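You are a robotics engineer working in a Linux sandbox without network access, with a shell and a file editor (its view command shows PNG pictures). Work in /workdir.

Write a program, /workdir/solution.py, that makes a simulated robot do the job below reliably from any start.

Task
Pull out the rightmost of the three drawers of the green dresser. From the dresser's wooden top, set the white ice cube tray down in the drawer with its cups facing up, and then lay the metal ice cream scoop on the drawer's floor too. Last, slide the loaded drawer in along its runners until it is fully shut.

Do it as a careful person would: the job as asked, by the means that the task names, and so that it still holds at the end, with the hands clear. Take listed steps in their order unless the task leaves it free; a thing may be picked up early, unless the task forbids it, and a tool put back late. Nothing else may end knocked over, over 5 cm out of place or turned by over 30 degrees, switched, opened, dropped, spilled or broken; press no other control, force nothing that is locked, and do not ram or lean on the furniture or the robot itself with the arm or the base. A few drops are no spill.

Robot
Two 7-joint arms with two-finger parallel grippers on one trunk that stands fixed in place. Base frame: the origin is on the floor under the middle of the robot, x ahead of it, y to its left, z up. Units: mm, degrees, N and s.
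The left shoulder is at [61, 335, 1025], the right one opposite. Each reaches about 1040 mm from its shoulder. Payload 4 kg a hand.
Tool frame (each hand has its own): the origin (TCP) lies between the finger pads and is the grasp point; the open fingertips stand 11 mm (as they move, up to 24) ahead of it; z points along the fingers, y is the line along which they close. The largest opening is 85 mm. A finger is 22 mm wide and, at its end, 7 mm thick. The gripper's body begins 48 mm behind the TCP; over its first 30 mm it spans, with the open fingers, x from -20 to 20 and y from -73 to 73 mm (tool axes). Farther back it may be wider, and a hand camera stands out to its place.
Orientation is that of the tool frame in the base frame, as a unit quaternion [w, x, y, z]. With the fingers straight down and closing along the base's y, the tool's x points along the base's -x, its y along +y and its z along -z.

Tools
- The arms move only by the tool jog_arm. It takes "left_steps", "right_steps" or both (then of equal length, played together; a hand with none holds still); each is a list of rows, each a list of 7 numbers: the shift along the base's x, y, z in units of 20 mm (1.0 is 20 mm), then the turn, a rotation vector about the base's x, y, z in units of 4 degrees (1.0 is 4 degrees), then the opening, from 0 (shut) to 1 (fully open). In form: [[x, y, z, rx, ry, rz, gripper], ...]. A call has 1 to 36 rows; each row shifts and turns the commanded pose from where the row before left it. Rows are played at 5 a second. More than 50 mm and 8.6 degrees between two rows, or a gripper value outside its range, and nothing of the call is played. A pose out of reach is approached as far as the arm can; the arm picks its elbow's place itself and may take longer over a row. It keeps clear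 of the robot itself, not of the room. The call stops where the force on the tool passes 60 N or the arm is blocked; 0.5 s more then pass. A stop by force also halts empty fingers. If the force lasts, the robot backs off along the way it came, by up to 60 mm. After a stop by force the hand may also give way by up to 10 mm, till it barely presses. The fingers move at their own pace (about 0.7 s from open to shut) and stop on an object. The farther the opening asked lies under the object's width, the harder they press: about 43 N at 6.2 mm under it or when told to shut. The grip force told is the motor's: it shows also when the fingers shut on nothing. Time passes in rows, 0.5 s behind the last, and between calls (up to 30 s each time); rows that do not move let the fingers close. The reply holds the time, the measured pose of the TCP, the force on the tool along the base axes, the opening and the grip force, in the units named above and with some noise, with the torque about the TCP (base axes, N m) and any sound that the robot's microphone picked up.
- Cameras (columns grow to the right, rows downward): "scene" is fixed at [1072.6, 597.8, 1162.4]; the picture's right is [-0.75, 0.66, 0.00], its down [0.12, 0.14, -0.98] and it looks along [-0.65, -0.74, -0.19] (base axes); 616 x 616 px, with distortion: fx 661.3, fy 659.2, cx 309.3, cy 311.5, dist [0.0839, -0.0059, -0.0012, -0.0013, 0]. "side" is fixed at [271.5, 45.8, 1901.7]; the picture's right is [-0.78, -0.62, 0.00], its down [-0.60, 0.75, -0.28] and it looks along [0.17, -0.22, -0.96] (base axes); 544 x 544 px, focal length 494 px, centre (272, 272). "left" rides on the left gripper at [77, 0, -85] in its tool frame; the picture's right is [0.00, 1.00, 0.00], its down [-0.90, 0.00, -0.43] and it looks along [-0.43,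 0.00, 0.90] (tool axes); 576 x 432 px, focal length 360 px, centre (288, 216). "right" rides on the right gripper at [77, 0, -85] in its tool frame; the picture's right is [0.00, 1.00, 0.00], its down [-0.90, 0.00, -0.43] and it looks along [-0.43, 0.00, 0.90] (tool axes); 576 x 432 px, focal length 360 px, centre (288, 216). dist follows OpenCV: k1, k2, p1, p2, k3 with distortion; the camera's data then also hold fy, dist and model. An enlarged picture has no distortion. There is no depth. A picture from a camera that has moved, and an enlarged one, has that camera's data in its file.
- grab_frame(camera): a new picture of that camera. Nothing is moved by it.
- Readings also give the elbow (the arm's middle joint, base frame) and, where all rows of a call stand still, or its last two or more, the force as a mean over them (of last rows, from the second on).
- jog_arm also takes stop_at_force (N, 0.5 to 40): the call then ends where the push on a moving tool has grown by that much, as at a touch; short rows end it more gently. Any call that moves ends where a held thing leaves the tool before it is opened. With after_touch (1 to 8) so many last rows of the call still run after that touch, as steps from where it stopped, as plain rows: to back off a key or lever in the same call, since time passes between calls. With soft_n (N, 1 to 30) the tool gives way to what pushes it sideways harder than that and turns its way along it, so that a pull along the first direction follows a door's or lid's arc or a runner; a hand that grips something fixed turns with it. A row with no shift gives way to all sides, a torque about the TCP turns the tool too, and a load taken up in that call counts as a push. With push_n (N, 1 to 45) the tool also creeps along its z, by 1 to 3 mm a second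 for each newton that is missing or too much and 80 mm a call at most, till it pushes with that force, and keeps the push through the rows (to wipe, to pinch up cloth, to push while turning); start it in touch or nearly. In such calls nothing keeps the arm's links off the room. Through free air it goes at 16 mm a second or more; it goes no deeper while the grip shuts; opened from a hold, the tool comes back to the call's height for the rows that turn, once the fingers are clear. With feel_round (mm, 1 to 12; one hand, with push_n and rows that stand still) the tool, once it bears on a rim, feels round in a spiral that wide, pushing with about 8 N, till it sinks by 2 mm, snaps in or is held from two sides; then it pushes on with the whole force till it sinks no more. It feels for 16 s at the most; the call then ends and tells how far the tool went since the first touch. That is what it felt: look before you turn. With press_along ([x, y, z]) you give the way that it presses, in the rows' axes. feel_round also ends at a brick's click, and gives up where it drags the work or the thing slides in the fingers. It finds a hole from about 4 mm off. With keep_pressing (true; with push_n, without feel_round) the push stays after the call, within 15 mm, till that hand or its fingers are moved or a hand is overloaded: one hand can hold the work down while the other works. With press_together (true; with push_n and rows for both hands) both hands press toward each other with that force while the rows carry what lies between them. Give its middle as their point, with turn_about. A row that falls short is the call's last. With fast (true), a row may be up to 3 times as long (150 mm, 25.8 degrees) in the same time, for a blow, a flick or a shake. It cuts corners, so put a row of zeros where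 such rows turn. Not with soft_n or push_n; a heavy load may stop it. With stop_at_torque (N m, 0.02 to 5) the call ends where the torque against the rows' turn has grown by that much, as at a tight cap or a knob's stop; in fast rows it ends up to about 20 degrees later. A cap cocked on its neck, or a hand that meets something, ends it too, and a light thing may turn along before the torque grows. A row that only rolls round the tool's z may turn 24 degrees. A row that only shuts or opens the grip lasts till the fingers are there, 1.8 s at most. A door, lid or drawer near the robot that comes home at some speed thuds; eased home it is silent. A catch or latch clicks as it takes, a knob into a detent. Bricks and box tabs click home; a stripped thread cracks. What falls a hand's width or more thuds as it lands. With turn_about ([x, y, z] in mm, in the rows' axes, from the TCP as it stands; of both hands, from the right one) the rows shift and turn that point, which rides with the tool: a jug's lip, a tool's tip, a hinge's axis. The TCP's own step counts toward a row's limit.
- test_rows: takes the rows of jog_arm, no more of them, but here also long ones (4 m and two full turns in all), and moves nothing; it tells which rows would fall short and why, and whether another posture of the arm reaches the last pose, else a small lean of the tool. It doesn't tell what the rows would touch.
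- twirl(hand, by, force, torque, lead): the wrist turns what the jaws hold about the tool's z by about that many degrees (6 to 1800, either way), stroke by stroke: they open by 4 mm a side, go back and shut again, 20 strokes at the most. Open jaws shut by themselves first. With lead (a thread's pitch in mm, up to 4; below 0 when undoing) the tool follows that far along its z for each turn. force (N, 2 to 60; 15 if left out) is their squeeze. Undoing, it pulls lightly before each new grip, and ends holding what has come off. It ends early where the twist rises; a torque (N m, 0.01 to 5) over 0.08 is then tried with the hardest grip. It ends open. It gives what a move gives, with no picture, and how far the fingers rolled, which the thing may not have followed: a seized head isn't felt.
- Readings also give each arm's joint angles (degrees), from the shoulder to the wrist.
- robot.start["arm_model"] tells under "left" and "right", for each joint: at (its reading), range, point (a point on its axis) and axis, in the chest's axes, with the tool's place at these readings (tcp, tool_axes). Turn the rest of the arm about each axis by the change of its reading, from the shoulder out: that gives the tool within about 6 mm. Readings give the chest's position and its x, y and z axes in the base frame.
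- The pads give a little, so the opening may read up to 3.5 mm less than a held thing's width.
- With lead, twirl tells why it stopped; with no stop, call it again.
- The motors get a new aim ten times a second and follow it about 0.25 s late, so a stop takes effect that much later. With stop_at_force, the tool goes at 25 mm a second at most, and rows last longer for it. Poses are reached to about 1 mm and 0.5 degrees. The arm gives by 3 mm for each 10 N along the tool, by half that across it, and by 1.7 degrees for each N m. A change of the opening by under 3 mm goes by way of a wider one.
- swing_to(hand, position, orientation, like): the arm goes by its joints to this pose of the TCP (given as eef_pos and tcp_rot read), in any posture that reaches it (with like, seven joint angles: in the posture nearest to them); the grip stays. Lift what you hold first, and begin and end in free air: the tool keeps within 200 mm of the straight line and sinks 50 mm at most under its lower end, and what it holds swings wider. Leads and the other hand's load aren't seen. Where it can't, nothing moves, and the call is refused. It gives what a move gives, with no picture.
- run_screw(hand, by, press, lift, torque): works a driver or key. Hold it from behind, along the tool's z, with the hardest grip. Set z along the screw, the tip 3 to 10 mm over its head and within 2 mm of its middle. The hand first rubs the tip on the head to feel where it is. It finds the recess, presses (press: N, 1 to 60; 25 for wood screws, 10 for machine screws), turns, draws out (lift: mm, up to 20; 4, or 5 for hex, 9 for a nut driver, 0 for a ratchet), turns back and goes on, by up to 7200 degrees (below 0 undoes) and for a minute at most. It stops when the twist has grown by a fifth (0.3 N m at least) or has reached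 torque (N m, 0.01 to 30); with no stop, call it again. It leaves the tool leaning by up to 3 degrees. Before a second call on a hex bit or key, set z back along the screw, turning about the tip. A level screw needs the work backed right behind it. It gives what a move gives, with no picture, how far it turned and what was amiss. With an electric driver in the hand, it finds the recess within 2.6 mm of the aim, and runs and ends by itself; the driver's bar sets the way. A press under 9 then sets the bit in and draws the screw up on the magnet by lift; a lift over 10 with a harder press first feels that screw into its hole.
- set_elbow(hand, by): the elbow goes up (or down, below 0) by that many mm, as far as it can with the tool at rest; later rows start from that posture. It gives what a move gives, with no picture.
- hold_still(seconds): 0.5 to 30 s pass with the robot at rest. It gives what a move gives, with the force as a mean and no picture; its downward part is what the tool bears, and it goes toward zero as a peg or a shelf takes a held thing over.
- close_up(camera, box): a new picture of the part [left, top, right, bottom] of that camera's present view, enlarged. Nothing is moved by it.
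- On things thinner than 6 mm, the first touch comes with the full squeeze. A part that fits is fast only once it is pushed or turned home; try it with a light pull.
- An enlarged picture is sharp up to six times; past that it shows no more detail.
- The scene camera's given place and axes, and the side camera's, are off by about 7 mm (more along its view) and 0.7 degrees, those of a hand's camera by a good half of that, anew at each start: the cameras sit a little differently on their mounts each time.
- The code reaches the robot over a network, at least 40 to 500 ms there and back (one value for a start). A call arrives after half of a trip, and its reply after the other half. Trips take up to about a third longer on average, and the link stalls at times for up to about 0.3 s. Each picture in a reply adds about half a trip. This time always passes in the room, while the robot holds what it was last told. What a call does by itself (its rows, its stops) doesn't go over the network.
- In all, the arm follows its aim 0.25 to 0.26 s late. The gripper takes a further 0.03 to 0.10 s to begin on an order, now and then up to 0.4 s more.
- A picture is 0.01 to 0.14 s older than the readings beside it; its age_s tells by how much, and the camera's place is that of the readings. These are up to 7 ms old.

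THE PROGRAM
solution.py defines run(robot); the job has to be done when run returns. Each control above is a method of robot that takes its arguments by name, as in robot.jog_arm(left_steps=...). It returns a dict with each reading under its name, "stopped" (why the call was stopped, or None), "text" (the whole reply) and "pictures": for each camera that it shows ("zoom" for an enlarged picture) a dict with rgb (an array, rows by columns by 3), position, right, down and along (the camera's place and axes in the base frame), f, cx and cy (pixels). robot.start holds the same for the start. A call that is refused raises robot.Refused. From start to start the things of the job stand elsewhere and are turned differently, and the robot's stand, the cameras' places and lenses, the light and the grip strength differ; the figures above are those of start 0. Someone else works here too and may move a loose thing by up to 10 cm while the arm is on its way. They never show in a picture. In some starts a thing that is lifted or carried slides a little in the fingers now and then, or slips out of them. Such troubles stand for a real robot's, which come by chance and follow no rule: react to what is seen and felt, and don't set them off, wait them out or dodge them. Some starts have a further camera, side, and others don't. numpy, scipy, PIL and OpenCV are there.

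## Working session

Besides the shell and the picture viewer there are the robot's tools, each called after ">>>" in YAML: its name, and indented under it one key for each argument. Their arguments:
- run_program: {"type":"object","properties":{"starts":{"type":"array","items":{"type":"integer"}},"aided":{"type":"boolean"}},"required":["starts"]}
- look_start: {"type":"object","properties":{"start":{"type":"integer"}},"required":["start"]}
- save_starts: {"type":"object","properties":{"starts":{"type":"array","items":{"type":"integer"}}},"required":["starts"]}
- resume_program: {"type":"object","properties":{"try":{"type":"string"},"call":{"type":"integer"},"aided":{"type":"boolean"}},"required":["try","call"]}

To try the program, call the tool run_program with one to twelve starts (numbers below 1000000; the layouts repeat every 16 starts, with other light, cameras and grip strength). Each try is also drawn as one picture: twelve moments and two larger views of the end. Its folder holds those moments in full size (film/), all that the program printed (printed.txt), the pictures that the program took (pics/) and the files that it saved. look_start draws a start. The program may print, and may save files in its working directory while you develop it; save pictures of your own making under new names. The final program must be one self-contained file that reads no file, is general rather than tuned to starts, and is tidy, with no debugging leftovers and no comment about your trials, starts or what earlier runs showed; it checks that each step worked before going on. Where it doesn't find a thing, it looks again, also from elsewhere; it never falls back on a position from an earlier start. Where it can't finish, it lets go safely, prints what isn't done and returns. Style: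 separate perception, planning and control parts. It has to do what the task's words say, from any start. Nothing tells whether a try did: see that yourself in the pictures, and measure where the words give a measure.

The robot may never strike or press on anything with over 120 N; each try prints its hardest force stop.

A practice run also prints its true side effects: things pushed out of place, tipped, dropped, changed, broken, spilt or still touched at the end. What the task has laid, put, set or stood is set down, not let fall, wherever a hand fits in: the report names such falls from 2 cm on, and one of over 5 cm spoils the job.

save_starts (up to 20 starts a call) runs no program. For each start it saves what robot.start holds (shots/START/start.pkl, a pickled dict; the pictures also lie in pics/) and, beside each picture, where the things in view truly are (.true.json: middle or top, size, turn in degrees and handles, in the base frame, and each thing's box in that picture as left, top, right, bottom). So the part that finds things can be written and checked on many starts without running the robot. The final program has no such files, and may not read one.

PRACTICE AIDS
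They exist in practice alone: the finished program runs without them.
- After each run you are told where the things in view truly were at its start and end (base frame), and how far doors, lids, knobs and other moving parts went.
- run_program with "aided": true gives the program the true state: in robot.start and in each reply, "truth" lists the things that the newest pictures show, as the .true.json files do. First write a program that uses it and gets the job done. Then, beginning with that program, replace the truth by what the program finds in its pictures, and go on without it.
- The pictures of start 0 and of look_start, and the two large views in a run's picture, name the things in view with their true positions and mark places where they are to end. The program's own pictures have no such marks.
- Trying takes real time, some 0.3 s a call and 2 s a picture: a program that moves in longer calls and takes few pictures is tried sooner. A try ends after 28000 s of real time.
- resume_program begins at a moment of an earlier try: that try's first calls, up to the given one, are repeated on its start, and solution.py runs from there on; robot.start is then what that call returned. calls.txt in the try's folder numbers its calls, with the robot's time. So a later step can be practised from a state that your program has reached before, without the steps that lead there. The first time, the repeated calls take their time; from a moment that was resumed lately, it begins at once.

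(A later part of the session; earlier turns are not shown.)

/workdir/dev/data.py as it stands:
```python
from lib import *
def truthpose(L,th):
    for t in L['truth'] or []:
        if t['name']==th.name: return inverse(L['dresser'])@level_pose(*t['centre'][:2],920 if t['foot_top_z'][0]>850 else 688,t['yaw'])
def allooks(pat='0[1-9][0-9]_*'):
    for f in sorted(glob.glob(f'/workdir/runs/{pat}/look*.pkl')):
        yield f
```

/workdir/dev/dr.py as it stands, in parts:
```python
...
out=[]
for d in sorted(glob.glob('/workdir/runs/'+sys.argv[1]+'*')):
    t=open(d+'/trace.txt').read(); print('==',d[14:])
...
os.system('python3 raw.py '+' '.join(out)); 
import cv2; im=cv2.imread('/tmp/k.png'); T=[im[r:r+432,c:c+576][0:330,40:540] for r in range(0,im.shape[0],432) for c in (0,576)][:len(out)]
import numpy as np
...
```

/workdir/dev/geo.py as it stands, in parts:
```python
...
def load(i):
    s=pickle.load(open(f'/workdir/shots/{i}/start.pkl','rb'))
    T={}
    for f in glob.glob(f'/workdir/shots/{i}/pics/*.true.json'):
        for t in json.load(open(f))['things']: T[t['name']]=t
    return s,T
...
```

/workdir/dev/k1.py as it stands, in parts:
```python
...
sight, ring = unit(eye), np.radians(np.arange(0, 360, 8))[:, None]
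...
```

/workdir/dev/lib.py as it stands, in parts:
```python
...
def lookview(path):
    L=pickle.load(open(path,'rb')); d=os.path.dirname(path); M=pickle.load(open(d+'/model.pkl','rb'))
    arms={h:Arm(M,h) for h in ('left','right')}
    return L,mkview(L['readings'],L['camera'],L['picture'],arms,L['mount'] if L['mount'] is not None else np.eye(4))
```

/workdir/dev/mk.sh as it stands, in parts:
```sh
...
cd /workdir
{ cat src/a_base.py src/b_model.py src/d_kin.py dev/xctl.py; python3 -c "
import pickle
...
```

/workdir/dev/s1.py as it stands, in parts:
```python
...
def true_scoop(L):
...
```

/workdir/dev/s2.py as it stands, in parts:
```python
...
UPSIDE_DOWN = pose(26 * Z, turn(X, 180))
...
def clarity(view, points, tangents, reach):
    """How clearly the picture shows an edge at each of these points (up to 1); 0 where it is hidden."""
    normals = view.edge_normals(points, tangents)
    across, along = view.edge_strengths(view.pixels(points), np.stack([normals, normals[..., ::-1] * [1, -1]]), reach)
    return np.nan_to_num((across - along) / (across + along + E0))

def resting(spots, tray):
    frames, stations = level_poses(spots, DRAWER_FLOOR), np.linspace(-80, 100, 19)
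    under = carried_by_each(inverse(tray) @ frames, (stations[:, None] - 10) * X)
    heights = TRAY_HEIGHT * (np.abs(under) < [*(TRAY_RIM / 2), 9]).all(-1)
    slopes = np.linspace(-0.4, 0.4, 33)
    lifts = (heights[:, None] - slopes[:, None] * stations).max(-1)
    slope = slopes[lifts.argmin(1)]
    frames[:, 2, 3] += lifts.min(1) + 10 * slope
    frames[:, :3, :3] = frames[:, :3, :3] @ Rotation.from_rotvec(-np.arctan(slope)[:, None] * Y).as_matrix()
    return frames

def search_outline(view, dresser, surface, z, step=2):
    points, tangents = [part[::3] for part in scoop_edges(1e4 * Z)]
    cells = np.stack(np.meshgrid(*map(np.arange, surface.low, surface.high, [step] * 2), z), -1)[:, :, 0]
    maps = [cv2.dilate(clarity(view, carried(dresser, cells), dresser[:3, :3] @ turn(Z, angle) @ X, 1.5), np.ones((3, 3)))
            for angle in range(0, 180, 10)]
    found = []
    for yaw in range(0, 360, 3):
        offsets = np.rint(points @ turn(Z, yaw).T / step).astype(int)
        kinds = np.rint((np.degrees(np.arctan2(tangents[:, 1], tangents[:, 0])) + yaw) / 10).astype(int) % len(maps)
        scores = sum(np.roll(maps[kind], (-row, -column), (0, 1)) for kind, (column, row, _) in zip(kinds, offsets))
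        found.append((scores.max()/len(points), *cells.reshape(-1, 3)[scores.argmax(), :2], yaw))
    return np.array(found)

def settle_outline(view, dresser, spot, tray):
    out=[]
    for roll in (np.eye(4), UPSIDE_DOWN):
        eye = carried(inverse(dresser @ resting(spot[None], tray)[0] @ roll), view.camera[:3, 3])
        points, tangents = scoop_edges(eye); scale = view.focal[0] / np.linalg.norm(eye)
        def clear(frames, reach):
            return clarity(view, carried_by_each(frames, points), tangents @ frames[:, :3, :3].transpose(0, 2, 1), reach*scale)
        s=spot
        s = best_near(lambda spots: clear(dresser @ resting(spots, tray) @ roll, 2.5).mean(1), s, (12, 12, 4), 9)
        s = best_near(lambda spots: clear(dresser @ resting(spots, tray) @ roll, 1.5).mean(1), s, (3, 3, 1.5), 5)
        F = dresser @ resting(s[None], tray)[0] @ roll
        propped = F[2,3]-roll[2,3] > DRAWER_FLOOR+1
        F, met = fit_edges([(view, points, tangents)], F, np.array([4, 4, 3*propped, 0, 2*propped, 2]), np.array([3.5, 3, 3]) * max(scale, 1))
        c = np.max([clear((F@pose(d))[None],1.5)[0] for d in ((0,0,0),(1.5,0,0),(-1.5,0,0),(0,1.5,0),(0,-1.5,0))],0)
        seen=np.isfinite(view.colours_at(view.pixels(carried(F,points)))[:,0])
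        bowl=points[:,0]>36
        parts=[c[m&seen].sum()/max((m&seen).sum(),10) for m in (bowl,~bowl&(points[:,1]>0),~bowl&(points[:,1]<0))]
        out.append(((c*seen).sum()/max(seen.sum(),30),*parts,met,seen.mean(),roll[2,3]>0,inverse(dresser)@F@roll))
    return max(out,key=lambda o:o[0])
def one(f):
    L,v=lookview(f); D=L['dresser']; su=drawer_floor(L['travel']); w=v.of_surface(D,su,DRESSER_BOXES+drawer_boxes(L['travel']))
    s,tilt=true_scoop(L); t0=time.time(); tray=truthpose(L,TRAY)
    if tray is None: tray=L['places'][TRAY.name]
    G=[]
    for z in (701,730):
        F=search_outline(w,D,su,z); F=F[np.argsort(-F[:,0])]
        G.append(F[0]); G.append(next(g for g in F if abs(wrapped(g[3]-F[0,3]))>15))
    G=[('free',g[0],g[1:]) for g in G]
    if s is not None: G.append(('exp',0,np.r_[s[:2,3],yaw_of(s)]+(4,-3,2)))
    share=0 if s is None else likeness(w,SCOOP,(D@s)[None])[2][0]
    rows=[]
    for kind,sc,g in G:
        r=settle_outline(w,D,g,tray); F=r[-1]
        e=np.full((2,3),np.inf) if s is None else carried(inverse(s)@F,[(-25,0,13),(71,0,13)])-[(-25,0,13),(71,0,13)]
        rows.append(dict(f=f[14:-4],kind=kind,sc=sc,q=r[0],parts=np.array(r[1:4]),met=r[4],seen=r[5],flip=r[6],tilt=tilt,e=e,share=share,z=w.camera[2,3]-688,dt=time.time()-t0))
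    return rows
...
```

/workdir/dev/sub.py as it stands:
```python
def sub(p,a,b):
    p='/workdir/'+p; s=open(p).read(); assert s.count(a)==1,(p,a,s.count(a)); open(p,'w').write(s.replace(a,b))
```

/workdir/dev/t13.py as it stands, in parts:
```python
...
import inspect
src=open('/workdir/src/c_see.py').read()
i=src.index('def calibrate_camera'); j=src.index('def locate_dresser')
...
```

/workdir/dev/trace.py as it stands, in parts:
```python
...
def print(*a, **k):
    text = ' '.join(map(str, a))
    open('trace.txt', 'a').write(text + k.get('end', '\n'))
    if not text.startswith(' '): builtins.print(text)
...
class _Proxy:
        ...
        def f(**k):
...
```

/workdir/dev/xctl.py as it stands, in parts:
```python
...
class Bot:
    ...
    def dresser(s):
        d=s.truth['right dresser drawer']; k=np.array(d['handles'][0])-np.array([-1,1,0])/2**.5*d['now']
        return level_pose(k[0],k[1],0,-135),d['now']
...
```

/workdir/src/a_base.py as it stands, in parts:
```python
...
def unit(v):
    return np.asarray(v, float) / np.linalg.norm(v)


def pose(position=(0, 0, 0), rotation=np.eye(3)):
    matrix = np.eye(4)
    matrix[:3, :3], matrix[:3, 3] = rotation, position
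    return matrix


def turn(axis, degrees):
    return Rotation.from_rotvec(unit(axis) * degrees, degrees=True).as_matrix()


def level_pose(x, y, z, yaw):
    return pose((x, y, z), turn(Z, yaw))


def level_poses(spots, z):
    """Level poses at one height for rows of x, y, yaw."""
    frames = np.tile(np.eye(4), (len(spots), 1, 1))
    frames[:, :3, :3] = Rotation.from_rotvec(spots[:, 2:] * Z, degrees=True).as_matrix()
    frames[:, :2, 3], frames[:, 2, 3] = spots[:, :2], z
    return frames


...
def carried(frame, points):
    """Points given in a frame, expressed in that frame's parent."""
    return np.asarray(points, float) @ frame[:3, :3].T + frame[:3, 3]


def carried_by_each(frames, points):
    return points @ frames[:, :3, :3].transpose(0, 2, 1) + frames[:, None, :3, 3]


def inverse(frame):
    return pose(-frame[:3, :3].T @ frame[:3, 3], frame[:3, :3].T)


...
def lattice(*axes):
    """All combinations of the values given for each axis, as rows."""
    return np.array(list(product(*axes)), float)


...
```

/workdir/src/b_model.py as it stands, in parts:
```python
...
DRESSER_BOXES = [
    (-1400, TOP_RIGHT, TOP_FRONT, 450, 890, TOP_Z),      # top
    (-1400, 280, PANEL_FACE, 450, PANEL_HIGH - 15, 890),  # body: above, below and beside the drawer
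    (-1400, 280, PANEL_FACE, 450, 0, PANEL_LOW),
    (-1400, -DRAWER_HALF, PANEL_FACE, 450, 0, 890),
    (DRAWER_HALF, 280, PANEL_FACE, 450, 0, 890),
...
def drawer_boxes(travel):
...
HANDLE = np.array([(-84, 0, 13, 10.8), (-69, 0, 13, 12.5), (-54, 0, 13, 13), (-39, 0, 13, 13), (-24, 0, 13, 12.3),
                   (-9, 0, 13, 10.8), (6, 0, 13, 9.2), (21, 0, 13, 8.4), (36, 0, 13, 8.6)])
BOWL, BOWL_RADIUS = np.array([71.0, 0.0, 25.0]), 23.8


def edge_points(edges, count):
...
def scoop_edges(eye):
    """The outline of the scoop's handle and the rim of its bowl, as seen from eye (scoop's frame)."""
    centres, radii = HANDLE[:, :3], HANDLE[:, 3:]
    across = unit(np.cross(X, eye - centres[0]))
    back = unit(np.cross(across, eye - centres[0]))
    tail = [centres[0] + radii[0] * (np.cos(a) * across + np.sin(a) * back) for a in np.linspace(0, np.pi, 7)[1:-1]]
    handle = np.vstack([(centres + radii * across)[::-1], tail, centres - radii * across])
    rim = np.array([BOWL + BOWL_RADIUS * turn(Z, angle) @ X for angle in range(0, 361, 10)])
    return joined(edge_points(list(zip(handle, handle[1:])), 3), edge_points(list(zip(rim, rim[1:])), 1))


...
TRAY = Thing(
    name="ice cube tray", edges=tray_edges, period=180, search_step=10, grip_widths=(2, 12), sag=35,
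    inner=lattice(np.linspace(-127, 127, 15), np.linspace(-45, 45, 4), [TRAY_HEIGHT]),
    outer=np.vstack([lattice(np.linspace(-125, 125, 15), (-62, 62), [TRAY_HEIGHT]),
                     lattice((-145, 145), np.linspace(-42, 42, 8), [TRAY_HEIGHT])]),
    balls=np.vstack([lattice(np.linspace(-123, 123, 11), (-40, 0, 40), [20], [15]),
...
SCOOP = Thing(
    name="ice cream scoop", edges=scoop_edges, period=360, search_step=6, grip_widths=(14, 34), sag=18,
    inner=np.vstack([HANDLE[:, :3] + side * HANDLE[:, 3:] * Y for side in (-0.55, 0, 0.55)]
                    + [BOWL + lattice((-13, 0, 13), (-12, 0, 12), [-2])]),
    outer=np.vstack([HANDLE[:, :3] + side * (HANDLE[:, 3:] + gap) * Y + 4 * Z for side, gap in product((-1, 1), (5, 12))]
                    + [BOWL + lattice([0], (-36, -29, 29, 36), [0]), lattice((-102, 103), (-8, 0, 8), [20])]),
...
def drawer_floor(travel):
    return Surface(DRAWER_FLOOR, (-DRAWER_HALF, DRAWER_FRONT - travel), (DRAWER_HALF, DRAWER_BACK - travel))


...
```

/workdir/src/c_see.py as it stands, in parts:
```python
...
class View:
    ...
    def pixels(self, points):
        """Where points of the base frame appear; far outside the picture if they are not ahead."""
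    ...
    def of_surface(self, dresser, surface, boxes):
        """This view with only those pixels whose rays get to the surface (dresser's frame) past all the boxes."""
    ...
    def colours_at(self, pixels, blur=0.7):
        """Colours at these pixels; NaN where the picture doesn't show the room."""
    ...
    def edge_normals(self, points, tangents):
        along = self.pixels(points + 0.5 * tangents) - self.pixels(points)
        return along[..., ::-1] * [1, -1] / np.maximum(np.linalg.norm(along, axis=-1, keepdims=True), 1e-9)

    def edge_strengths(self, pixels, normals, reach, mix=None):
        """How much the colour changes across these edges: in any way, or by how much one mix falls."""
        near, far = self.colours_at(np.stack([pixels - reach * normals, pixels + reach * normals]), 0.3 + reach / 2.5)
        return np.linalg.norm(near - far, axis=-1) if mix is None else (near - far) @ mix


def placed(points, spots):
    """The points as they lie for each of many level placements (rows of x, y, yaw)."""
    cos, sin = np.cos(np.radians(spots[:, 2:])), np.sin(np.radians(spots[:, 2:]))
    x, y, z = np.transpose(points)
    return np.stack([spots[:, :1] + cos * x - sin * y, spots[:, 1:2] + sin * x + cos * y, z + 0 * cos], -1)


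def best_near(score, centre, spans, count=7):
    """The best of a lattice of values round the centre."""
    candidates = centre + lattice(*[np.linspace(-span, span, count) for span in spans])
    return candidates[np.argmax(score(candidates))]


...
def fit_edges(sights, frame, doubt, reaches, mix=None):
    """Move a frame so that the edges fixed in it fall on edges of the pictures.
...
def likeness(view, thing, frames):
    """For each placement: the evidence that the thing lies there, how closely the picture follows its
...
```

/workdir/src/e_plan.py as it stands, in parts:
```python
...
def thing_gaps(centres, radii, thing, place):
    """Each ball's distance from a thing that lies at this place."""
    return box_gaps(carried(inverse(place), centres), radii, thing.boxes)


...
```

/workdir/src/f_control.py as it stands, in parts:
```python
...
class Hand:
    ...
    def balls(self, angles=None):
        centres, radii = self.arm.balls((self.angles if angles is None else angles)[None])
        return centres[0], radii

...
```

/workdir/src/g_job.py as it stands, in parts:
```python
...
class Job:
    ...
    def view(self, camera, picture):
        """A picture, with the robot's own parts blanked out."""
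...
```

```bash
cd /workdir/dev && python3 - <<'E'
from sub import sub
sub('src/b_model.py','''    rim = np.array([BOWL + BOWL_RADIUS * turn(Z, angle) @ X for angle in range(0, 361, 10)])
''','''    spokes, sight = np.array([turn(Z, angle) @ X for angle in range(0, 361, 10)]), unit(eye - BOWL)
    if sight[2] < 0:        # seen from its back, the bowl hides the far half of its rim
        spokes = np.array([unit(spoke - min(spoke @ sight, 0) * sight) for spoke in spokes])
    rim = BOWL + BOWL_RADIUS * spokes
''')
E
python3 - <<'E'
s=open('/workdir/dev/s2.py').read()
a=s.index('def resting'); b=s.index('def search_outline'); s=s[:a]+s[b:]
a=s.index('def settle_outline'); b=s.index('def one(f)')
s=s[:a]+'''def settle_outline(view, start, propped):
    """start: base frame, with roll"""
    eye = carried(inverse(start), view.camera[:3, 3])
    points, tangents = scoop_edges(eye); scale = view.focal[0] / np.linalg.norm(eye)
    def moved(changes):
        frames = np.tile(np.eye(4), (len(changes), 1, 1))
        frames[:, :3, :3] = Rotation.from_euler("ZY", changes[:, [2, 4]], degrees=True).as_matrix()
        frames[:, :3, 3] = changes[:, :3] * [1, 1, 0] + changes[:, 3:4] * eye / abs(eye[2])
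        return start @ frames
    def clear(frames, reach):
        return clarity(view, carried_by_each(frames, points), tangents @ frames[:, :3, :3].transpose(0, 2, 1), reach*scale)
    change=np.zeros(5)
    for spans,reach in (((8,6,3,14,12),2.5),((3,2,1.2,6,5),1.5),((1.5,1,.6,3,3),1.2)):
        C=change+lattice(*[np.linspace(-s,s,5) if k<3 or propped else [0] for k,s in enumerate(spans)])
        change=C[clear(moved(C),reach).mean(1).argmax()]
    F=moved(change[None])[0]
    F, met = fit_edges([(view, points, tangents)], F, np.array([4, 4, 3*propped, 0, 2*propped, 2]), np.array([3, 2.5]) * max(scale, 1))
    c = np.max([clear((F@pose(d))[None],1.5)[0] for d in ((0,0,0),(1,0,0),(-1,0,0),(0,1,0),(0,-1,0))],0)
    seen=np.isfinite(view.colours_at(view.pixels(carried(F,points)))[:,0])
    bowl=points[:,0]>36
    parts=[c[m&seen].sum()/max((m&seen).sum(),10) for m in (bowl,~bowl&(points[:,1]>0),~bowl&(points[:,1]<0))]
    return (c*seen).sum()/max(seen.sum(),30),*parts,met,seen.mean(),F
def one(f):
    L,v=lookview(f); D=L['dresser']; su=drawer_floor(L['travel']); w=v.of_surface(D,su,DRESSER_BOXES+drawer_boxes(L['travel']))
    s,tilt=true_scoop(L); t0=time.time(); tray=truthpose(L,TRAY)
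    if tray is None: tray=L['places'][TRAY.name]
    G=[]
    for z in (701,725):
        F=search_outline(w,D,su,z); g=F[F[:,0].argmax()]
        G.append(('free',g[0],level_pose(g[1],g[2],z-13,g[3]),z>710))
    share=0 if s is None else likeness(w,SCOOP,(D@s)[None])[2][0]
    rows=[]
    for kind,sc,g,pr in G:
      for roll in (np.eye(4),UPSIDE_DOWN):
        r=settle_outline(w,D@g@roll,pr); F=inverse(D)@r[-1]@roll
        e=np.full((2,3),np.inf) if s is None else carried(inverse(s)@F,[(-25,0,13),(71,0,13)])-[(-25,0,13),(71,0,13)]
        gap=thing_gaps(carried(F,SCOOP.balls[:,:3]),SCOOP.balls[:,3],TRAY,tray).min()
        rows.append(dict(f=f[14:-4],kind=kind,pr=pr,gap=gap,tpr=s is not None and s[2,3]>689,sc=sc,q=r[0],parts=np.array(r[1:4]),met=r[4],seen=r[5],flip=roll[2,3]>0,tilt=tilt,e=e,share=share,z=w.camera[2,3]-688,dt=time.time()-t0))
    return rows
if __name__=='__main__':
    C=pickle.load(open('cases.pkl','rb')); C=[f for k,f in enumerate(C) if true_scoop(pickle.load(open(f,'rb')))[0] is not None or k%5==0]
    with mp.Pool(2) as p: R=p.map(one,C,4)
    pickle.dump(R,open('/tmp/s2.pkl','wb'))
'''
open('/workdir/dev/s2.py','w').write(s)
E
cat > s3.py <<'E'
import pickle,numpy as np
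np.set_printoptions(precision=2,suppress=True,linewidth=200)
R=pickle.load(open('/tmp/s2.pkl','rb'))
def show(r): return '%s z%d sc%.2f q%.2f %s met%.2f seen%.2f fl%d/%s pr%d/%d gap%d e%s'%(r['f'],r['z'],r['sc'],r['q'],r['parts'],r['met'],r['seen'],r['flip'],r['tilt'],r['pr'],r['tpr'],r['gap'],r['e'].round().ravel())
T=[];F=[]
for rows in R:
    ok=lambda r:(r['gap']<10 if r['pr'] else r['gap']>-7) and r['seen']>.6
    b=max(rows,key=lambda r:(r['q']-.04*r['pr'])*ok(r)); err=lambda r:np.abs(r['e'][0]).max()
    if b['share']>0.7:
        if err(b)<6 and ok(b): T.append(b)
        else: print('MISS',show(b))
    F+=[r for r in rows if err(r)>40 and ok(r)]
print(len(T),'time',np.median([r['dt'] for r in T])); [print(' T',show(r)) for r in sorted(T,key=lambda r:r['q'])[:6]]
[print(' F',show(r)) for r in sorted(F,key=lambda r:-r['q'])[:6]]
E
time OMP_NUM_THREADS=1 timeout 570 python3 s2.py; python3 s3.py
```

```text
MISS 018_start15/look007 z483 sc0.76 q0.67 [0.69 0.66 0.65] met0.76 seen1.00 fl0/167 pr1/1 gap-11 e[ -3.  -5. -11.  -3.   2. -13.]
MISS 018_start15/look034 z432 sc0.68 q0.63 [0.47 0.74 0.71] met0.73 seen1.00 fl0/167 pr1/1 gap-12 e[  7.   1. -12.   7.   2. -21.]
MISS 019_start23/look110 z135 sc0.62 q0.68 [0.54 0.65 0.85] met0.46 seen1.00 fl1/178 pr0/0 gap33 e[-8. -0.  0. -8. -0.  0.]
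MISS 019_start23/look135 z364 sc0.67 q0.65 [0.54 0.64 0.79] met0.66 seen0.97 fl0/177 pr1/0 gap-14 e[ 2.  9.  5.  2. 11. -2.]
MISS 019_start32/look084 z365 sc0.69 q0.60 [0.4  0.7  0.65] met0.58 seen0.88 fl0/177 pr0/0 gap56 e[-3. 11. -0. -3. 16. -0.]
MISS 019_start37/look122 z439 sc0.67 q0.61 [0.62 0.78 0.42] met0.64 seen1.00 fl0/177 pr1/0 gap-6 e[ 1. -5. 26. -4. -1. -4.]
MISS 019_start38/look088 z447 sc0.77 q0.76 [0.64 0.86 0.79] met0.79 seen1.00 fl0/18 pr1/1 gap-13 e[  0.   4.  -9.  -3.  13. -32.]
MISS 019_start38/look099 z369 sc0.81 q0.73 [0.54 0.85 0.83] met0.73 seen1.00 fl0/18 pr1/1 gap-13 e[  7.  -8.  15.   1.   6. -13.]
MISS 019_start38/look104 z440 sc0.70 q0.77 [0.67 0.85 0.81] met0.75 seen1.00 fl0/18 pr1/1 gap-10 e[ -5.   8. -24.  -7.  15. -42.]
MISS 021_start32/look102 z364 sc0.71 q0.61 [0.52 0.7  0.59] met0.57 seen0.94 fl0/177 pr0/0 gap41 e[-3. 10. -0. -4. 16. -0.]
MISS 021_start32/look117 z132 sc0.43 q0.62 [0.19 0.83 0.7 ] met0.65 seen0.53 fl0/177 pr0/0 gap49 e[ 6.  1. -0.  6.  2. -0.]
MISS 021_start34/look115 z441 sc0.85 q0.80 [0.74 0.84 0.81] met0.67 seen1.00 fl0/22 pr1/1 gap-14 e[  1.   3. -12.   0.   0. -19.]
MISS 021_start34/look131 z375 sc0.80 q0.71 [0.55 0.83 0.76] met0.66 seen1.00 fl0/22 pr1/1 gap-14 e[ 10.  -1. -31.   9.  -4. -23.]
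MISS 021_start34/look134 z445 sc0.81 q0.75 [0.69 0.76 0.8 ] met0.68 seen1.00 fl0/22 pr1/1 gap-14 e[  8.   4. -28.   8.   0. -20.]
MISS 021_start34/look143 z263 sc0.78 q0.73 [0.65 0.81 0.73] met0.68 seen1.00 fl0/22 pr1/1 gap-14 e[  1.   6. -17.   1.   0. -10.]
MISS 021_start34/look145 z190 sc0.64 q0.74 [0.54 0.85 0.73] met0.64 seen0.82 fl0/22 pr1/1 gap-10 e[-2.  3. -9. -2. -1. -7.]
MISS 021_start34/look159 z451 sc0.82 q0.76 [0.69 0.79 0.81] met0.64 seen1.00 fl0/6 pr1/1 gap-14 e[ -0.   5. -13.  -0.   4. -17.]
MISS 021_start34/look168 z369 sc0.80 q0.70 [0.72 0.63 0.77] met0.47 seen1.00 fl0/6 pr1/1 gap-14 e[ -2.   8. -12.  -3.   8. -17.]
MISS 021_start34/look174 z375 sc0.82 q0.76 [0.65 0.84 0.78] met0.77 seen1.00 fl0/6 pr1/1 gap-14 e[  3.   1. -16.   3.  -1. -11.]
MISS 021_start37/look118 z438 sc0.64 q0.76 [0.58 0.82 0.81] met0.83 seen0.87 fl0/177 pr1/0 gap6 e[-5.  7. 22. -7.  2.  1.]
MISS 021_start38/look088 z446 sc0.71 q0.66 [0.79 0.61 0.61] met0.84 seen0.91 fl1/9 pr1/1 gap0 e[-2. -1.  7. -3.  0. 21.]
MISS 021_start38/look099 z370 sc0.75 q0.71 [0.68 0.81 0.65] met0.81 seen1.00 fl1/9 pr1/1 gap-4 e[ 6. -1.  9.  4. 10. -6.]
MISS 021_start38/look108 z261 sc0.69 q0.76 [0.76 0.84 0.7 ] met0.83 seen0.87 fl0/9 pr1/1 gap-8 e[  7.   3.   7.   3.  -2. -18.]
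MISS 021_start38/look110 z193 sc0.62 q0.74 [0.7  0.83 0.67] met0.71 seen0.80 fl0/9 pr1/1 gap-8 e[  8.   2.   4.   4.  -2. -22.]
MISS 021_start38/look222 z432 sc0.56 q0.39 [0.46 0.51 0.2 ] met0.51 seen1.00 fl1/10 pr1/1 gap-12 e[ -16.   69.   -1. -111.  -25.   19.]
MISS 021_start38/look242 z261 sc0.68 q0.67 [0.58 0.7  0.73] met0.88 seen0.92 fl0/10 pr1/1 gap-8 e[  3.   2.   8.  -1.   3. -18.]
MISS 021_start41/look145 z436 sc0.74 q0.75 [0.65 0.8  0.81] met0.73 seen1.00 fl1/15 pr1/1 gap-14 e[ -4.   7. -19.  -7.  15. -39.]
83 time 2.197688102722168
 T 019_start37/look117 z369 sc0.65 q0.55 [0.35 0.72 0.63] met0.61 seen0.88 fl0/177 pr0/0 gap-5 e[-0.  1. -0. -0. -4. -0.]
 T 017_start16/look079 z443 sc0.71 q0.62 [0.76 0.56 0.57] met0.81 seen0.94 fl0/0 pr0/0 gap33 e[ 1. -0.  0.  1. -1.  0.]
 T 019_start32/look077 z448 sc0.66 q0.64 [0.6  0.57 0.73] met0.73 seen0.91 fl1/177 pr0/0 gap67 e[-2. -2. -0. -2. -2. -0.]
 T 021_start45/look130 z369 sc0.77 q0.64 [0.41 0.82 0.7 ] met0.63 seen1.00 fl1/179 pr0/0 gap81 e[ 0. -3.  0.  0. -3.  0.]
 T 017_start12/look131 z439 sc0.72 q0.64 [0.77 0.59 0.57] met0.85 seen0.98 fl0/1 pr0/0 gap29 e[-2.  2. -0. -2.  2. -0.]
 T 019_start23/look124 z415 sc0.69 q0.65 [0.65 0.6  0.7 ] met0.75 seen1.00 fl0/177 pr1/0 gap-11 e[ -3.   1.  -4.  -4.   0. -17.]
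 F 013_start9/look102 z460 sc0.61 q0.47 [0.54 0.27 0.6 ] met0.49 seen1.00 fl1/None pr1/0 gap-13 e[inf inf inf inf inf inf]
 F 013_start11/look094 z456 sc0.64 q0.47 [0.52 0.74 0.15] met0.57 seen1.00 fl1/None pr1/0 gap-2 e[inf inf inf inf inf inf]
 F 013_start9/look102 z460 sc0.61 q0.46 [0.52 0.62 0.23] met0.47 seen1.00 fl0/None pr1/0 gap-13 e[inf inf inf inf inf inf]
 F 021_start32/look126 z392 sc0.61 q0.46 [0.23 0.79 0.37] met0.61 seen1.00 fl0/178 pr1/0 gap-6 e[ 40. 176.  28. -16.  90.  17.]
 F 013_start14/look162 z374 sc0.47 q0.46 [0.16 0.56 0.6 ] met0.54 seen0.75 fl1/None pr1/0 gap-11 e[inf inf inf inf inf inf]
 F 019_start37/look089 z454 sc0.62 q0.45 [0.54 0.23 0.59] met0.53 seen1.00 fl1/None pr1/0 gap-13 e[inf inf inf inf inf inf]
real	5m43.502s
user	10m5.085s
sys	0m46.226s
```

```bash
cd /workdir/dev && cat > s4.py <<'E'
from s2 import *
out=[]
for n in sys.argv[1:]:
    L,v=lookview('/workdir/runs/'+n+'.pkl'); D=L['dresser']; s,tilt=true_scoop(L); F=D@s@(UPSIDE_DOWN if tilt>90 else np.eye(4))
    P=carried(F,scoop_edges(carried(inverse(F),v.camera[:3,3]))[0]); u=v.pixels(P); c=(u.min(0)+u.max(0))/2; r=(u.max(0)-u.min(0)).max()/2+15
    k=250/r; im=np.ascontiguousarray(L['picture']['rgb'][...,2::-1]); im=(255*(im/255.)**.7).astype('u1')
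    M=np.array([[k,0,250-k*c[0]],[0,k,250-k*c[1]]]); im=cv2.warpAffine(im,M,(500,500),flags=cv2.INTER_CUBIC)
    for p in (u-c)*k+250: cv2.circle(im,(int(p[0]+.5),int(p[1]+.5)),1,(0,255,255),-1)
    cv2.putText(im,n,(5,20),0,.6,(0,255,255),1); out.append(im)
while len(out)%3: out.append(out[0]*0)
cv2.imwrite('/tmp/k.png',np.vstack([np.hstack(out[i:i+3]) for i in range(0,len(out),3)]))
E
python3 s4.py 019_start32/look084 021_start32/look102 021_start32/look117 019_start23/look110 021_start34/look145 021_start38/look110
```

```text
(no output)
```

View /tmp/k.png

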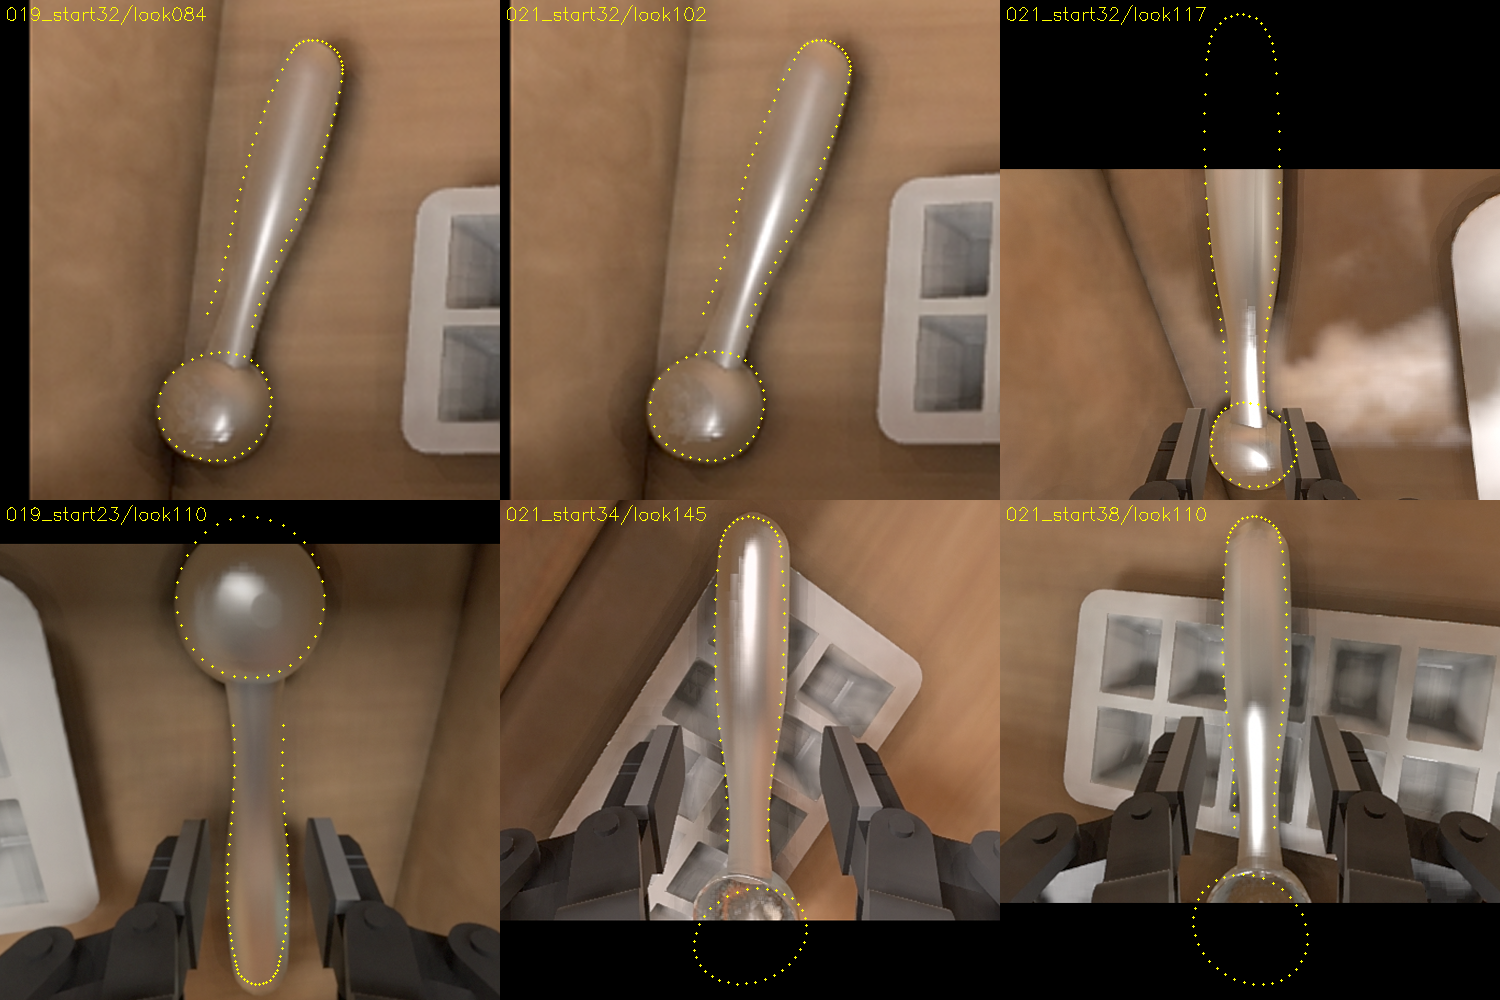

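```bash
cd /workdir/dev && python3 - <<'E'
from sub import sub
sub('src/b_model.py','''BOWL, BOWL_RADIUS = np.array([71.0, 0.0, 25.0]), 23.8
''','''BOWL, BOWL_RADIUS = np.array([71.0, 0.0, 25.0]), 23.8
BOWL_UP, BOWL_DOWN = np.eye(4), pose(26 * Z, turn(X, 180))
''')
sub('src/c_see.py','''        return np.linalg.norm(near - far, axis=-1) if mix is None else (near - far) @ mix
''','''        return np.linalg.norm(near - far, axis=-1) if mix is None else (near - far) @ mix

    def clarity(self, points, tangents, reach):
        """How clearly edges run this way through these points (up to 1), however faint; NaN where they are hidden."""
        normals = self.edge_normals(points, tangents)
        both_ways = np.stack([normals, normals[..., ::-1] * [1, -1]])
        across, along = self.edge_strengths(self.pixels(points), both_ways, reach)
        return (across - along) / (across + along + 0.06)
''')
open('/workdir/src/c_see.py','a').write('''

def search_outline(view, dresser, surface, step=2):
    """The level pose at which the picture best shows the scoop's outline, with its handle in this plane."""
    cells = np.stack(np.meshgrid(*map(np.arange, surface.low, surface.high, [step] * 2), surface.z), -1)[:, :, 0]
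    maps = [np.nan_to_num(view.clarity(carried(dresser, cells), dresser[:3, :3] @ turn(Z, angle) @ X, 1.5))
            for angle in range(0, 180, 10)]
    maps = [cv2.dilate(values, np.ones((3, 3))) for values in maps]
    points, tangents = [part[::3] for part in scoop_edges(1e4 * Z)]
    headings, found = np.degrees(np.arctan2(tangents[:, 1], tangents[:, 0])), []
    for yaw in range(0, 360, 3):
        offsets = np.rint(points @ turn(Z, yaw).T / step).astype(int)
        scores = sum(np.roll(maps[round((heading + yaw) / 10) % len(maps)], (-row, -column), (0, 1))
                     for heading, (column, row, _) in zip(headings, offsets))
        found.append((scores.max(), *cells.reshape(-1, 3)[scores.argmax()] - 13 * Z, yaw))
    return dresser @ level_pose(*max(found)[1:])


def fit_outline(views, frame, in_depth):
    """The scoop's pose near this one, and for each view how clearly and what share of its outline shows there.

    With in_depth its height and slope are fitted too, which takes views from different sides.
    """
    def moved(changes):
        frames = np.tile(np.eye(4), (len(changes), 1, 1))
        frames[:, :3, :3] = Rotation.from_euler("ZY", changes[:, [2, 4]], degrees=True).as_matrix()
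        frames[:, :3, 3] = changes[:, :3] * [1, 1, 0] + changes[:, 3:4] * unit(eyes[-1])
        return frame @ frames

    def clarities(frames, reach):
        turned = frames[:, :3, :3].transpose(0, 2, 1)
        return [view.clarity(carried_by_each(frames, points[::2]), tangents[::2] @ turned, reach * scale)
                for (view, points, tangents), scale in zip(sights, scales)]

    eyes = [carried(inverse(frame), view.camera[:3, 3]) for view in views]
    sights = [(view, *scoop_edges(eye)) for view, eye in zip(views, eyes)]
    scales = [view.focal[0] / np.linalg.norm(eye) for view, eye in zip(views, eyes)]
    change, free = np.zeros(5), np.array([1, 1, 1, in_depth, in_depth])
    for spans, reach in (((8, 6, 3, 20, 12), 2.5), ((3, 2, 1.2, 7, 5), 1.5), ((1.5, 1, 0.6, 3, 3), 1.2)):
        change = best_near(lambda changes: np.nansum(clarities(moved(changes), reach), (0, 2)), change, spans * free, 5)
    doubt = np.array([4, 4, 3 * in_depth, 0, 2 * in_depth, 2])
    fitted, _ = fit_edges(sights, moved(change[None])[0], doubt, np.array([3, 2.5]) * max(min(scales), 1))
    clear = np.max(clarities(fitted @ level_poses(lattice((-1, 0, 1), (-1, 0, 1), [0]), 0), 1.5), axis=1)
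    seen = np.isfinite(clear)
    return fitted, np.nansum(clear, 1) / seen.sum(1).clip(15), seen.mean(1)
''')
sub('src/c_see.py','''    candidates = centre + lattice(*[np.linspace(-span, span, count) for span in spans])''','''    candidates = centre + lattice(*[np.unique(np.linspace(-span, span, count)) for span in spans])''')
E
cat > s5.py <<'E'
from s1 import *
def groups():
    G={}
    for f in pickle.load(open('cases.pkl','rb')):
        L=pickle.load(open(f,'rb')); s,t=true_scoop(L)
        G.setdefault((f.split('/')[-2],None if s is None else tuple((s[:3,3]/4).round())),[]).append(f)
    return G
def prep(f):
    L,v=lookview(f); su=drawer_floor(L['travel']); su=su._replace(z=su.z+27)
    return L,v.of_surface(L['dresser'],su,DRESSER_BOXES+drawer_boxes(L['travel'])),su
def err(s,F): return np.full((2,3),np.inf) if s is None else carried(inverse(s)@F,[(-25,0,13),(71,0,13)])-[(-25,0,13),(71,0,13)]
def one(fs):
    P=[prep(f) for f in fs]; far=[k for k,p in enumerate(P) if p[1].camera[2,3]>1000][:4]; out=[]
    L=P[0][0]; D=L['dresser']; s,tilt=true_scoop(L)
    for n in range(2,len(far)+1):
        V=[P[k][1] for k in far[:n]]; t0=time.time(); g=search_outline(V[-1],D,P[0][2]); R=[]
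        for roll in (BOWL_UP,BOWL_DOWN):
            F,c,sh=fit_outline(V,g@roll,True); R.append(((c*sh).sum()/max(sh.sum(),.1),c,sh,inverse(D)@F@roll,roll[2,3]>0))
        q,c,sh,F,fl=max(R,key=lambda r:r[0]); eyes=np.array([v.camera[:3,3] for v in V])[sh>.6]
        out.append(dict(f=fs[far[n-1]][14:-4],n=n,q=q,dq=abs(R[0][0]-R[1][0]),c=c,sh=sh,fl=fl,tilt=tilt,e=err(s,F),base=np.linalg.norm(np.ptp(eyes[:,:2],axis=0)) if len(eyes) else 0,tpr=s is not None and s[2,3]>689,dt=time.time()-t0))
    return out
if __name__=='__main__':
    G=groups(); C=[v for k,v in G.items() if len(v)>1 and (k[1] is not None or hash(k[0][-1:].encode()[0])%3==0)]
    with mp.Pool(2) as p: R=sum(p.map(one,C,1),[])
    pickle.dump(R,open('/tmp/s5.pkl','wb')); np.set_printoptions(precision=2)
    for r in R:
        e=np.abs(r['e'][0]).max()
        if (e<40 and (e>3.5 or r['q']<.62)) or (e>=40 and (r['q']>.42 or r['tilt'] is not None)): print('%s n%d q%.2f dq%.2f c%s sh%s b%d fl%d/%s pr%d e%s'%(r['f'],r['n'],r['q'],r['dq'],r['c'],r['sh'],r['base'],r['fl'],r['tilt'],r['tpr'],r['e'].round().ravel()))
    print(len(R),sum(np.abs(r['e'][0]).max()<=3.5 for r in R),np.median([r['dt'] for r in R]))
E
time OMP_NUM_THREADS=1 timeout 570 python3 s5.py
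```

```text
011_start0/look138 n2 q0.77 dq0.02 c[0.74 0.79] sh[1. 1.] b138 fl0/1 pr0 e[ -1.  -1.  -7.  -1.  -2. -11.]
012_start3/look073 n2 q0.45 dq0.05 c[0.48 0.43] sh[0.51 0.98] b0 fl1/None pr0 e[inf inf inf inf inf inf]
012_start3/look075 n3 q0.47 dq0.03 c[0.45 0.45 0.5 ] sh[0.63 1.   1.  ] b234 fl1/None pr0 e[inf inf inf inf inf inf]
013_start10/look075 n2 q0.54 dq0.01 c[0.52 0.55] sh[0.61 0.92] b232 fl1/None pr0 e[inf inf inf inf inf inf]
013_start10/look077 n3 q0.56 dq0.04 c[0.49 0.57 0.6 ] sh[0.61 0.86 0.76] b241 fl1/None pr0 e[inf inf inf inf inf inf]
013_start10/look091 n4 q0.53 dq0.00 c[0.51 0.52 0.53 0.53] sh[0.59 1.   0.92 1.  ] b14 fl1/None pr0 e[inf inf inf inf inf inf]
017_start10/look098 n2 q0.44 dq0.06 c[0.43 0.45] sh[0.24 0.25] b0 fl1/None pr0 e[inf inf inf inf inf inf]
017_start10/look137 n3 q0.50 dq0.04 c[0.  0.  0.5] sh[0. 0. 1.] b0 fl1/None pr0 e[inf inf inf inf inf inf]
017_start10/look157 n4 q0.47 dq0.01 c[0.31 0.22 0.46 0.55] sh[0.18 0.16 1.   1.  ] b165 fl1/None pr0 e[inf inf inf inf inf inf]
017_start19/look042 n2 q0.55 dq0.06 c[0.57 0.52] sh[0.41 0.39] b0 fl0/None pr0 e[inf inf inf inf inf inf]
017_start19/look046 n3 q0.55 dq0.05 c[0.61 0.47 0.55] sh[0.41 0.25 0.47] b0 fl0/None pr0 e[inf inf inf inf inf inf]
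019_start23/look091 n2 q0.66 dq0.01 c[0.65 0.66] sh[1. 1.] b238 fl1/178 pr0 e[-2. -1. -9. -2. -1. -9.]
019_start23/look095 n3 q0.68 dq0.00 c[0.58 0.66 0.82] sh[1. 1. 1.] b258 fl0/178 pr0 e[ -2.   4.  -8.  -4.   4. -24.]
019_start23/look100 n4 q0.71 dq0.01 c[0.58 0.68 0.82 0.75] sh[1. 1. 1. 1.] b258 fl0/178 pr0 e[ -2.   4.  -5.  -3.   4. -19.]
019_start23/look135 n2 q0.67 dq0.04 c[0.65 0.68] sh[1.   0.96] b174 fl0/177 pr0 e[ -3.   1.  -7.  -4.   0. -18.]
019_start23/look139 n3 q0.65 dq0.01 c[0.54 0.69 0.72] sh[1.   0.96 1.  ] b257 fl0/177 pr0 e[ -1.   4.  -4.  -2.   3. -17.]
019_start23/look144 n4 q0.66 dq0.01 c[0.53 0.64 0.76 0.7 ] sh[1.   0.96 1.   1.  ] b257 fl1/177 pr0 e[-1.  4.  1. -1.  3. -2.]
019_start32/look084 n2 q0.63 dq0.02 c[0.59 0.68] sh[0.96 1.  ] b250 fl0/177 pr0 e[ -1.   5.  -5.  -2.   4. -10.]
019_start32/look088 n3 q0.72 dq0.02 c[0.64 0.68 0.83] sh[0.92 1.   0.94] b260 fl0/177 pr0 e[  0.  -1.  -4.  -0.  -0. -14.]
019_start32/look093 n4 q0.72 dq0.02 c[0.64 0.69 0.83 0.74] sh[0.92 1.   0.94 1.  ] b260 fl0/177 pr0 e[  0.  -1.  -4.  -0.  -0. -15.]
019_start38/look095 n2 q0.72 dq0.00 c[0.74 0.7 ] sh[1. 1.] b219 fl0/18 pr1 e[ -3.   5. -14.  -3.   7. -20.]
019_start38/look104 n4 q0.73 dq0.02 c[0.74 0.71 0.69 0.77] sh[1. 1. 1. 1.] b261 fl1/18 pr1 e[-2.  2. -4. -2.  4.  3.]
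021_start32/look102 n2 q0.66 dq0.05 c[0.66 0.66] sh[1. 1.] b243 fl0/177 pr0 e[ -1.  -0.  -5.  -1.   0. -13.]
021_start32/look106 n3 q0.72 dq0.02 c[0.67 0.64 0.83] sh[1. 1. 1.] b257 fl0/177 pr0 e[ -1.  -1.  -8.  -2.  -2. -25.]
021_start32/look111 n4 q0.71 dq0.02 c[0.64 0.66 0.83 0.72] sh[1. 1. 1. 1.] b257 fl0/177 pr0 e[  0.   0.  -4.  -0.   0. -14.]
021_start34/look131 n3 q0.74 dq0.08 c[0.79 0.74 0.7 ] sh[1. 1. 1.] b255 fl1/22 pr1 e[ 1.  0.  5.  0. -1. 12.]
021_start34/look134 n4 q0.74 dq0.00 c[0.79 0.74 0.7  0.75] sh[1. 1. 1. 1.] b255 fl1/22 pr1 e[ 2. -0.  6.  2. -1.  9.]
021_start34/look168 n2 q0.74 dq0.00 c[0.78 0.7 ] sh[1. 1.] b94 fl1/6 pr1 e[ 4.  2.  3.  3.  5. -5.]
021_start37/look118 n2 q0.77 dq0.05 c[0.76 0.78] sh[0.67 1.  ] b28 fl0/177 pr0 e[-5.  6. 19. -7.  1. -1.]
021_start37/look122 n3 q0.76 dq0.03 c[0.77 0.78 0.72] sh[0.67 1.   1.  ] b145 fl0/177 pr0 e[  1.  -1.  -4.   0.  -1. -13.]
021_start37/look125 n4 q0.73 dq0.02 c[0.75 0.8  0.68 0.7 ] sh[0.67 1.   1.   1.  ] b259 fl0/177 pr0 e[  4.  -1.  -2.   3.  -2. -18.]
021_start38/look095 n2 q0.75 dq0.01 c[0.71 0.78] sh[0.88 0.96] b120 fl0/9 pr1 e[-1. -0. -5. -1.  1. -6.]
021_start38/look099 n3 q0.73 dq0.01 c[0.7  0.81 0.68] sh[0.88 0.96 0.92] b259 fl0/9 pr1 e[-0.  0. -4. -1.  1. -6.]
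021_start38/look128 n2 q0.81 dq0.02 c[0.79 0.84] sh[0.96 0.65] b17 fl1/177 pr0 e[  3.   1.  -4.   0.  -8. -25.]
021_start38/look137 n4 q0.82 dq0.01 c[0.78 0.81 0.86 0.83] sh[0.94 0.65 0.94 0.94] b260 fl0/177 pr0 e[  1.   1.  -5.  -0.   1. -18.]
021_start41/look153 n3 q0.72 dq0.01 c[0.74 0.74 0.68] sh[1. 1. 1.] b258 fl0/15 pr1 e[  2.   2.  -6.   2.   6. -17.]
021_start45/look126 n2 q0.77 dq0.05 c[0.78 0.76] sh[1. 1.] b129 fl0/179 pr0 e[ -1.  -0.  -5.  -2.   4. -19.]
021_start45/look130 n3 q0.74 dq0.04 c[0.78 0.74 0.72] sh[1. 1. 1.] b258 fl0/179 pr0 e[ -0.  -1.  -4.  -1.   1. -14.]
65 20 2.7191433906555176
real	2m2.919s
user	3m42.419s
sys	0m18.127s
```

```bash
cd /workdir/dev && cat > s6.py <<'E'
from s5 import *
S=[]
for f in pickle.load(open('cases.pkl','rb')):
    L=pickle.load(open(f,'rb')); s,t=true_scoop(L)
    if s is None or s[2,3]>689 or 4<t<175: continue
    L,w,su=prep(f); F=L['dresser']@s@(BOWL_DOWN if t>90 else BOWL_UP); eye=carried(inverse(F),w.camera[:3,3])
    S.append((w,F,eye,t>90))
print(len(S),sum(s[3] for s in S))
H0=HANDLE.copy()
def score(S,mask):
    t=[]
    for w,F,eye,fl in S:
        P,T=scoop_edges(eye); m=mask(P)
        t.append(np.nan_to_num(w.edge_strengths(w.pixels(carried(F,P[m])),w.edge_normals(carried(F,P[m]),T[m]@F[:3,:3].T),1.2)).clip(max=.2).mean())
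    return np.mean(t)
np.set_printoptions(precision=0)
for fl in (0,1):
    A=[s for s in S if s[3]==fl]; print('flip',fl)
    for k in (0,2,4,5,6,7,8):
        r=[]
        for dz in range(-6,12,2):
            HANDLE[:,2]=13+dz; r.append(score(A,lambda P:(np.abs(P[:,0]-H0[k,0])<8)&(np.arange(len(P))<len(P)-36)))
        HANDLE[:]=H0; print(H0[k,0],np.array(r)*1000)
    for ax,base in ((2,25),(0,71)):
        r=[]
        for d in range(-6,8,2):
            BOWL[ax]=base+d; r.append(score(A,lambda P:np.arange(len(P))>=len(P)-36))
        BOWL[ax]=base; print('bowl',ax,np.array(r)*1000)
    r=[]
    for BOWL_RADIUS in (22,23,23.8,24.5,25.5): r.append(score(A,lambda P:np.arange(len(P))>=len(P)-36))
    print(np.array(r)*1000)
E
sed -i 's/^    for BOWL_RADIUS in \(.*\): r.append/    for x in \1: scoop_edges.__globals__["BOWL_RADIUS"]=x; r.append/' s6.py; echo '    scoop_edges.__globals__["BOWL_RADIUS"]=23.8' >> s6.py;  OMP_NUM_THREADS=1 python3 s6.py
```

```text
76 38
flip 0
-84.0 [156. 163. 166. 160. 153. 149. 147. 142. 138.]
-54.0 [172. 173. 172. 165. 157. 159. 159. 156. 151.]
-24.0 [157. 161. 163. 161. 152. 147. 147. 146. 143.]
-9.0 [159. 160. 161. 158. 151. 147. 147. 148. 148.]
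6.0 [158. 158. 159. 155. 153. 150. 149. 148. 147.]
21.0 [158. 159. 160. 157. 159. 157. 156. 155. 149.]
36.0 [166. 165. 165. 162. 165. 166. 165. 163. 156.]
bowl 2 [137. 137. 136. 133. 132. 130. 127.]
bowl 0 [125. 128. 130. 133. 129. 125. 116.]
[140. 135. 133. 130. 120.]
flip 1
-84.0 [127. 136. 141. 143. 139. 131. 128. 122. 121.]
-54.0 [138. 146. 153. 159. 156. 150. 148. 144. 138.]
-24.0 [129. 134. 142. 153. 165. 157. 150. 149. 146.]
-9.0 [128. 132. 139. 151. 164. 164. 158. 154. 149.]
6.0 [126. 130. 137. 142. 154. 162. 158. 156. 152.]
21.0 [125. 131. 139. 146. 153. 159. 160. 160. 157.]
36.0 [126. 133. 139. 148. 156. 163. 165. 168. 164.]
bowl 2 [146. 149. 152. 152. 149. 148. 146.]
bowl 0 [135. 140. 147. 152. 155. 145. 133.]
[154. 154. 152. 148. 141.]
```

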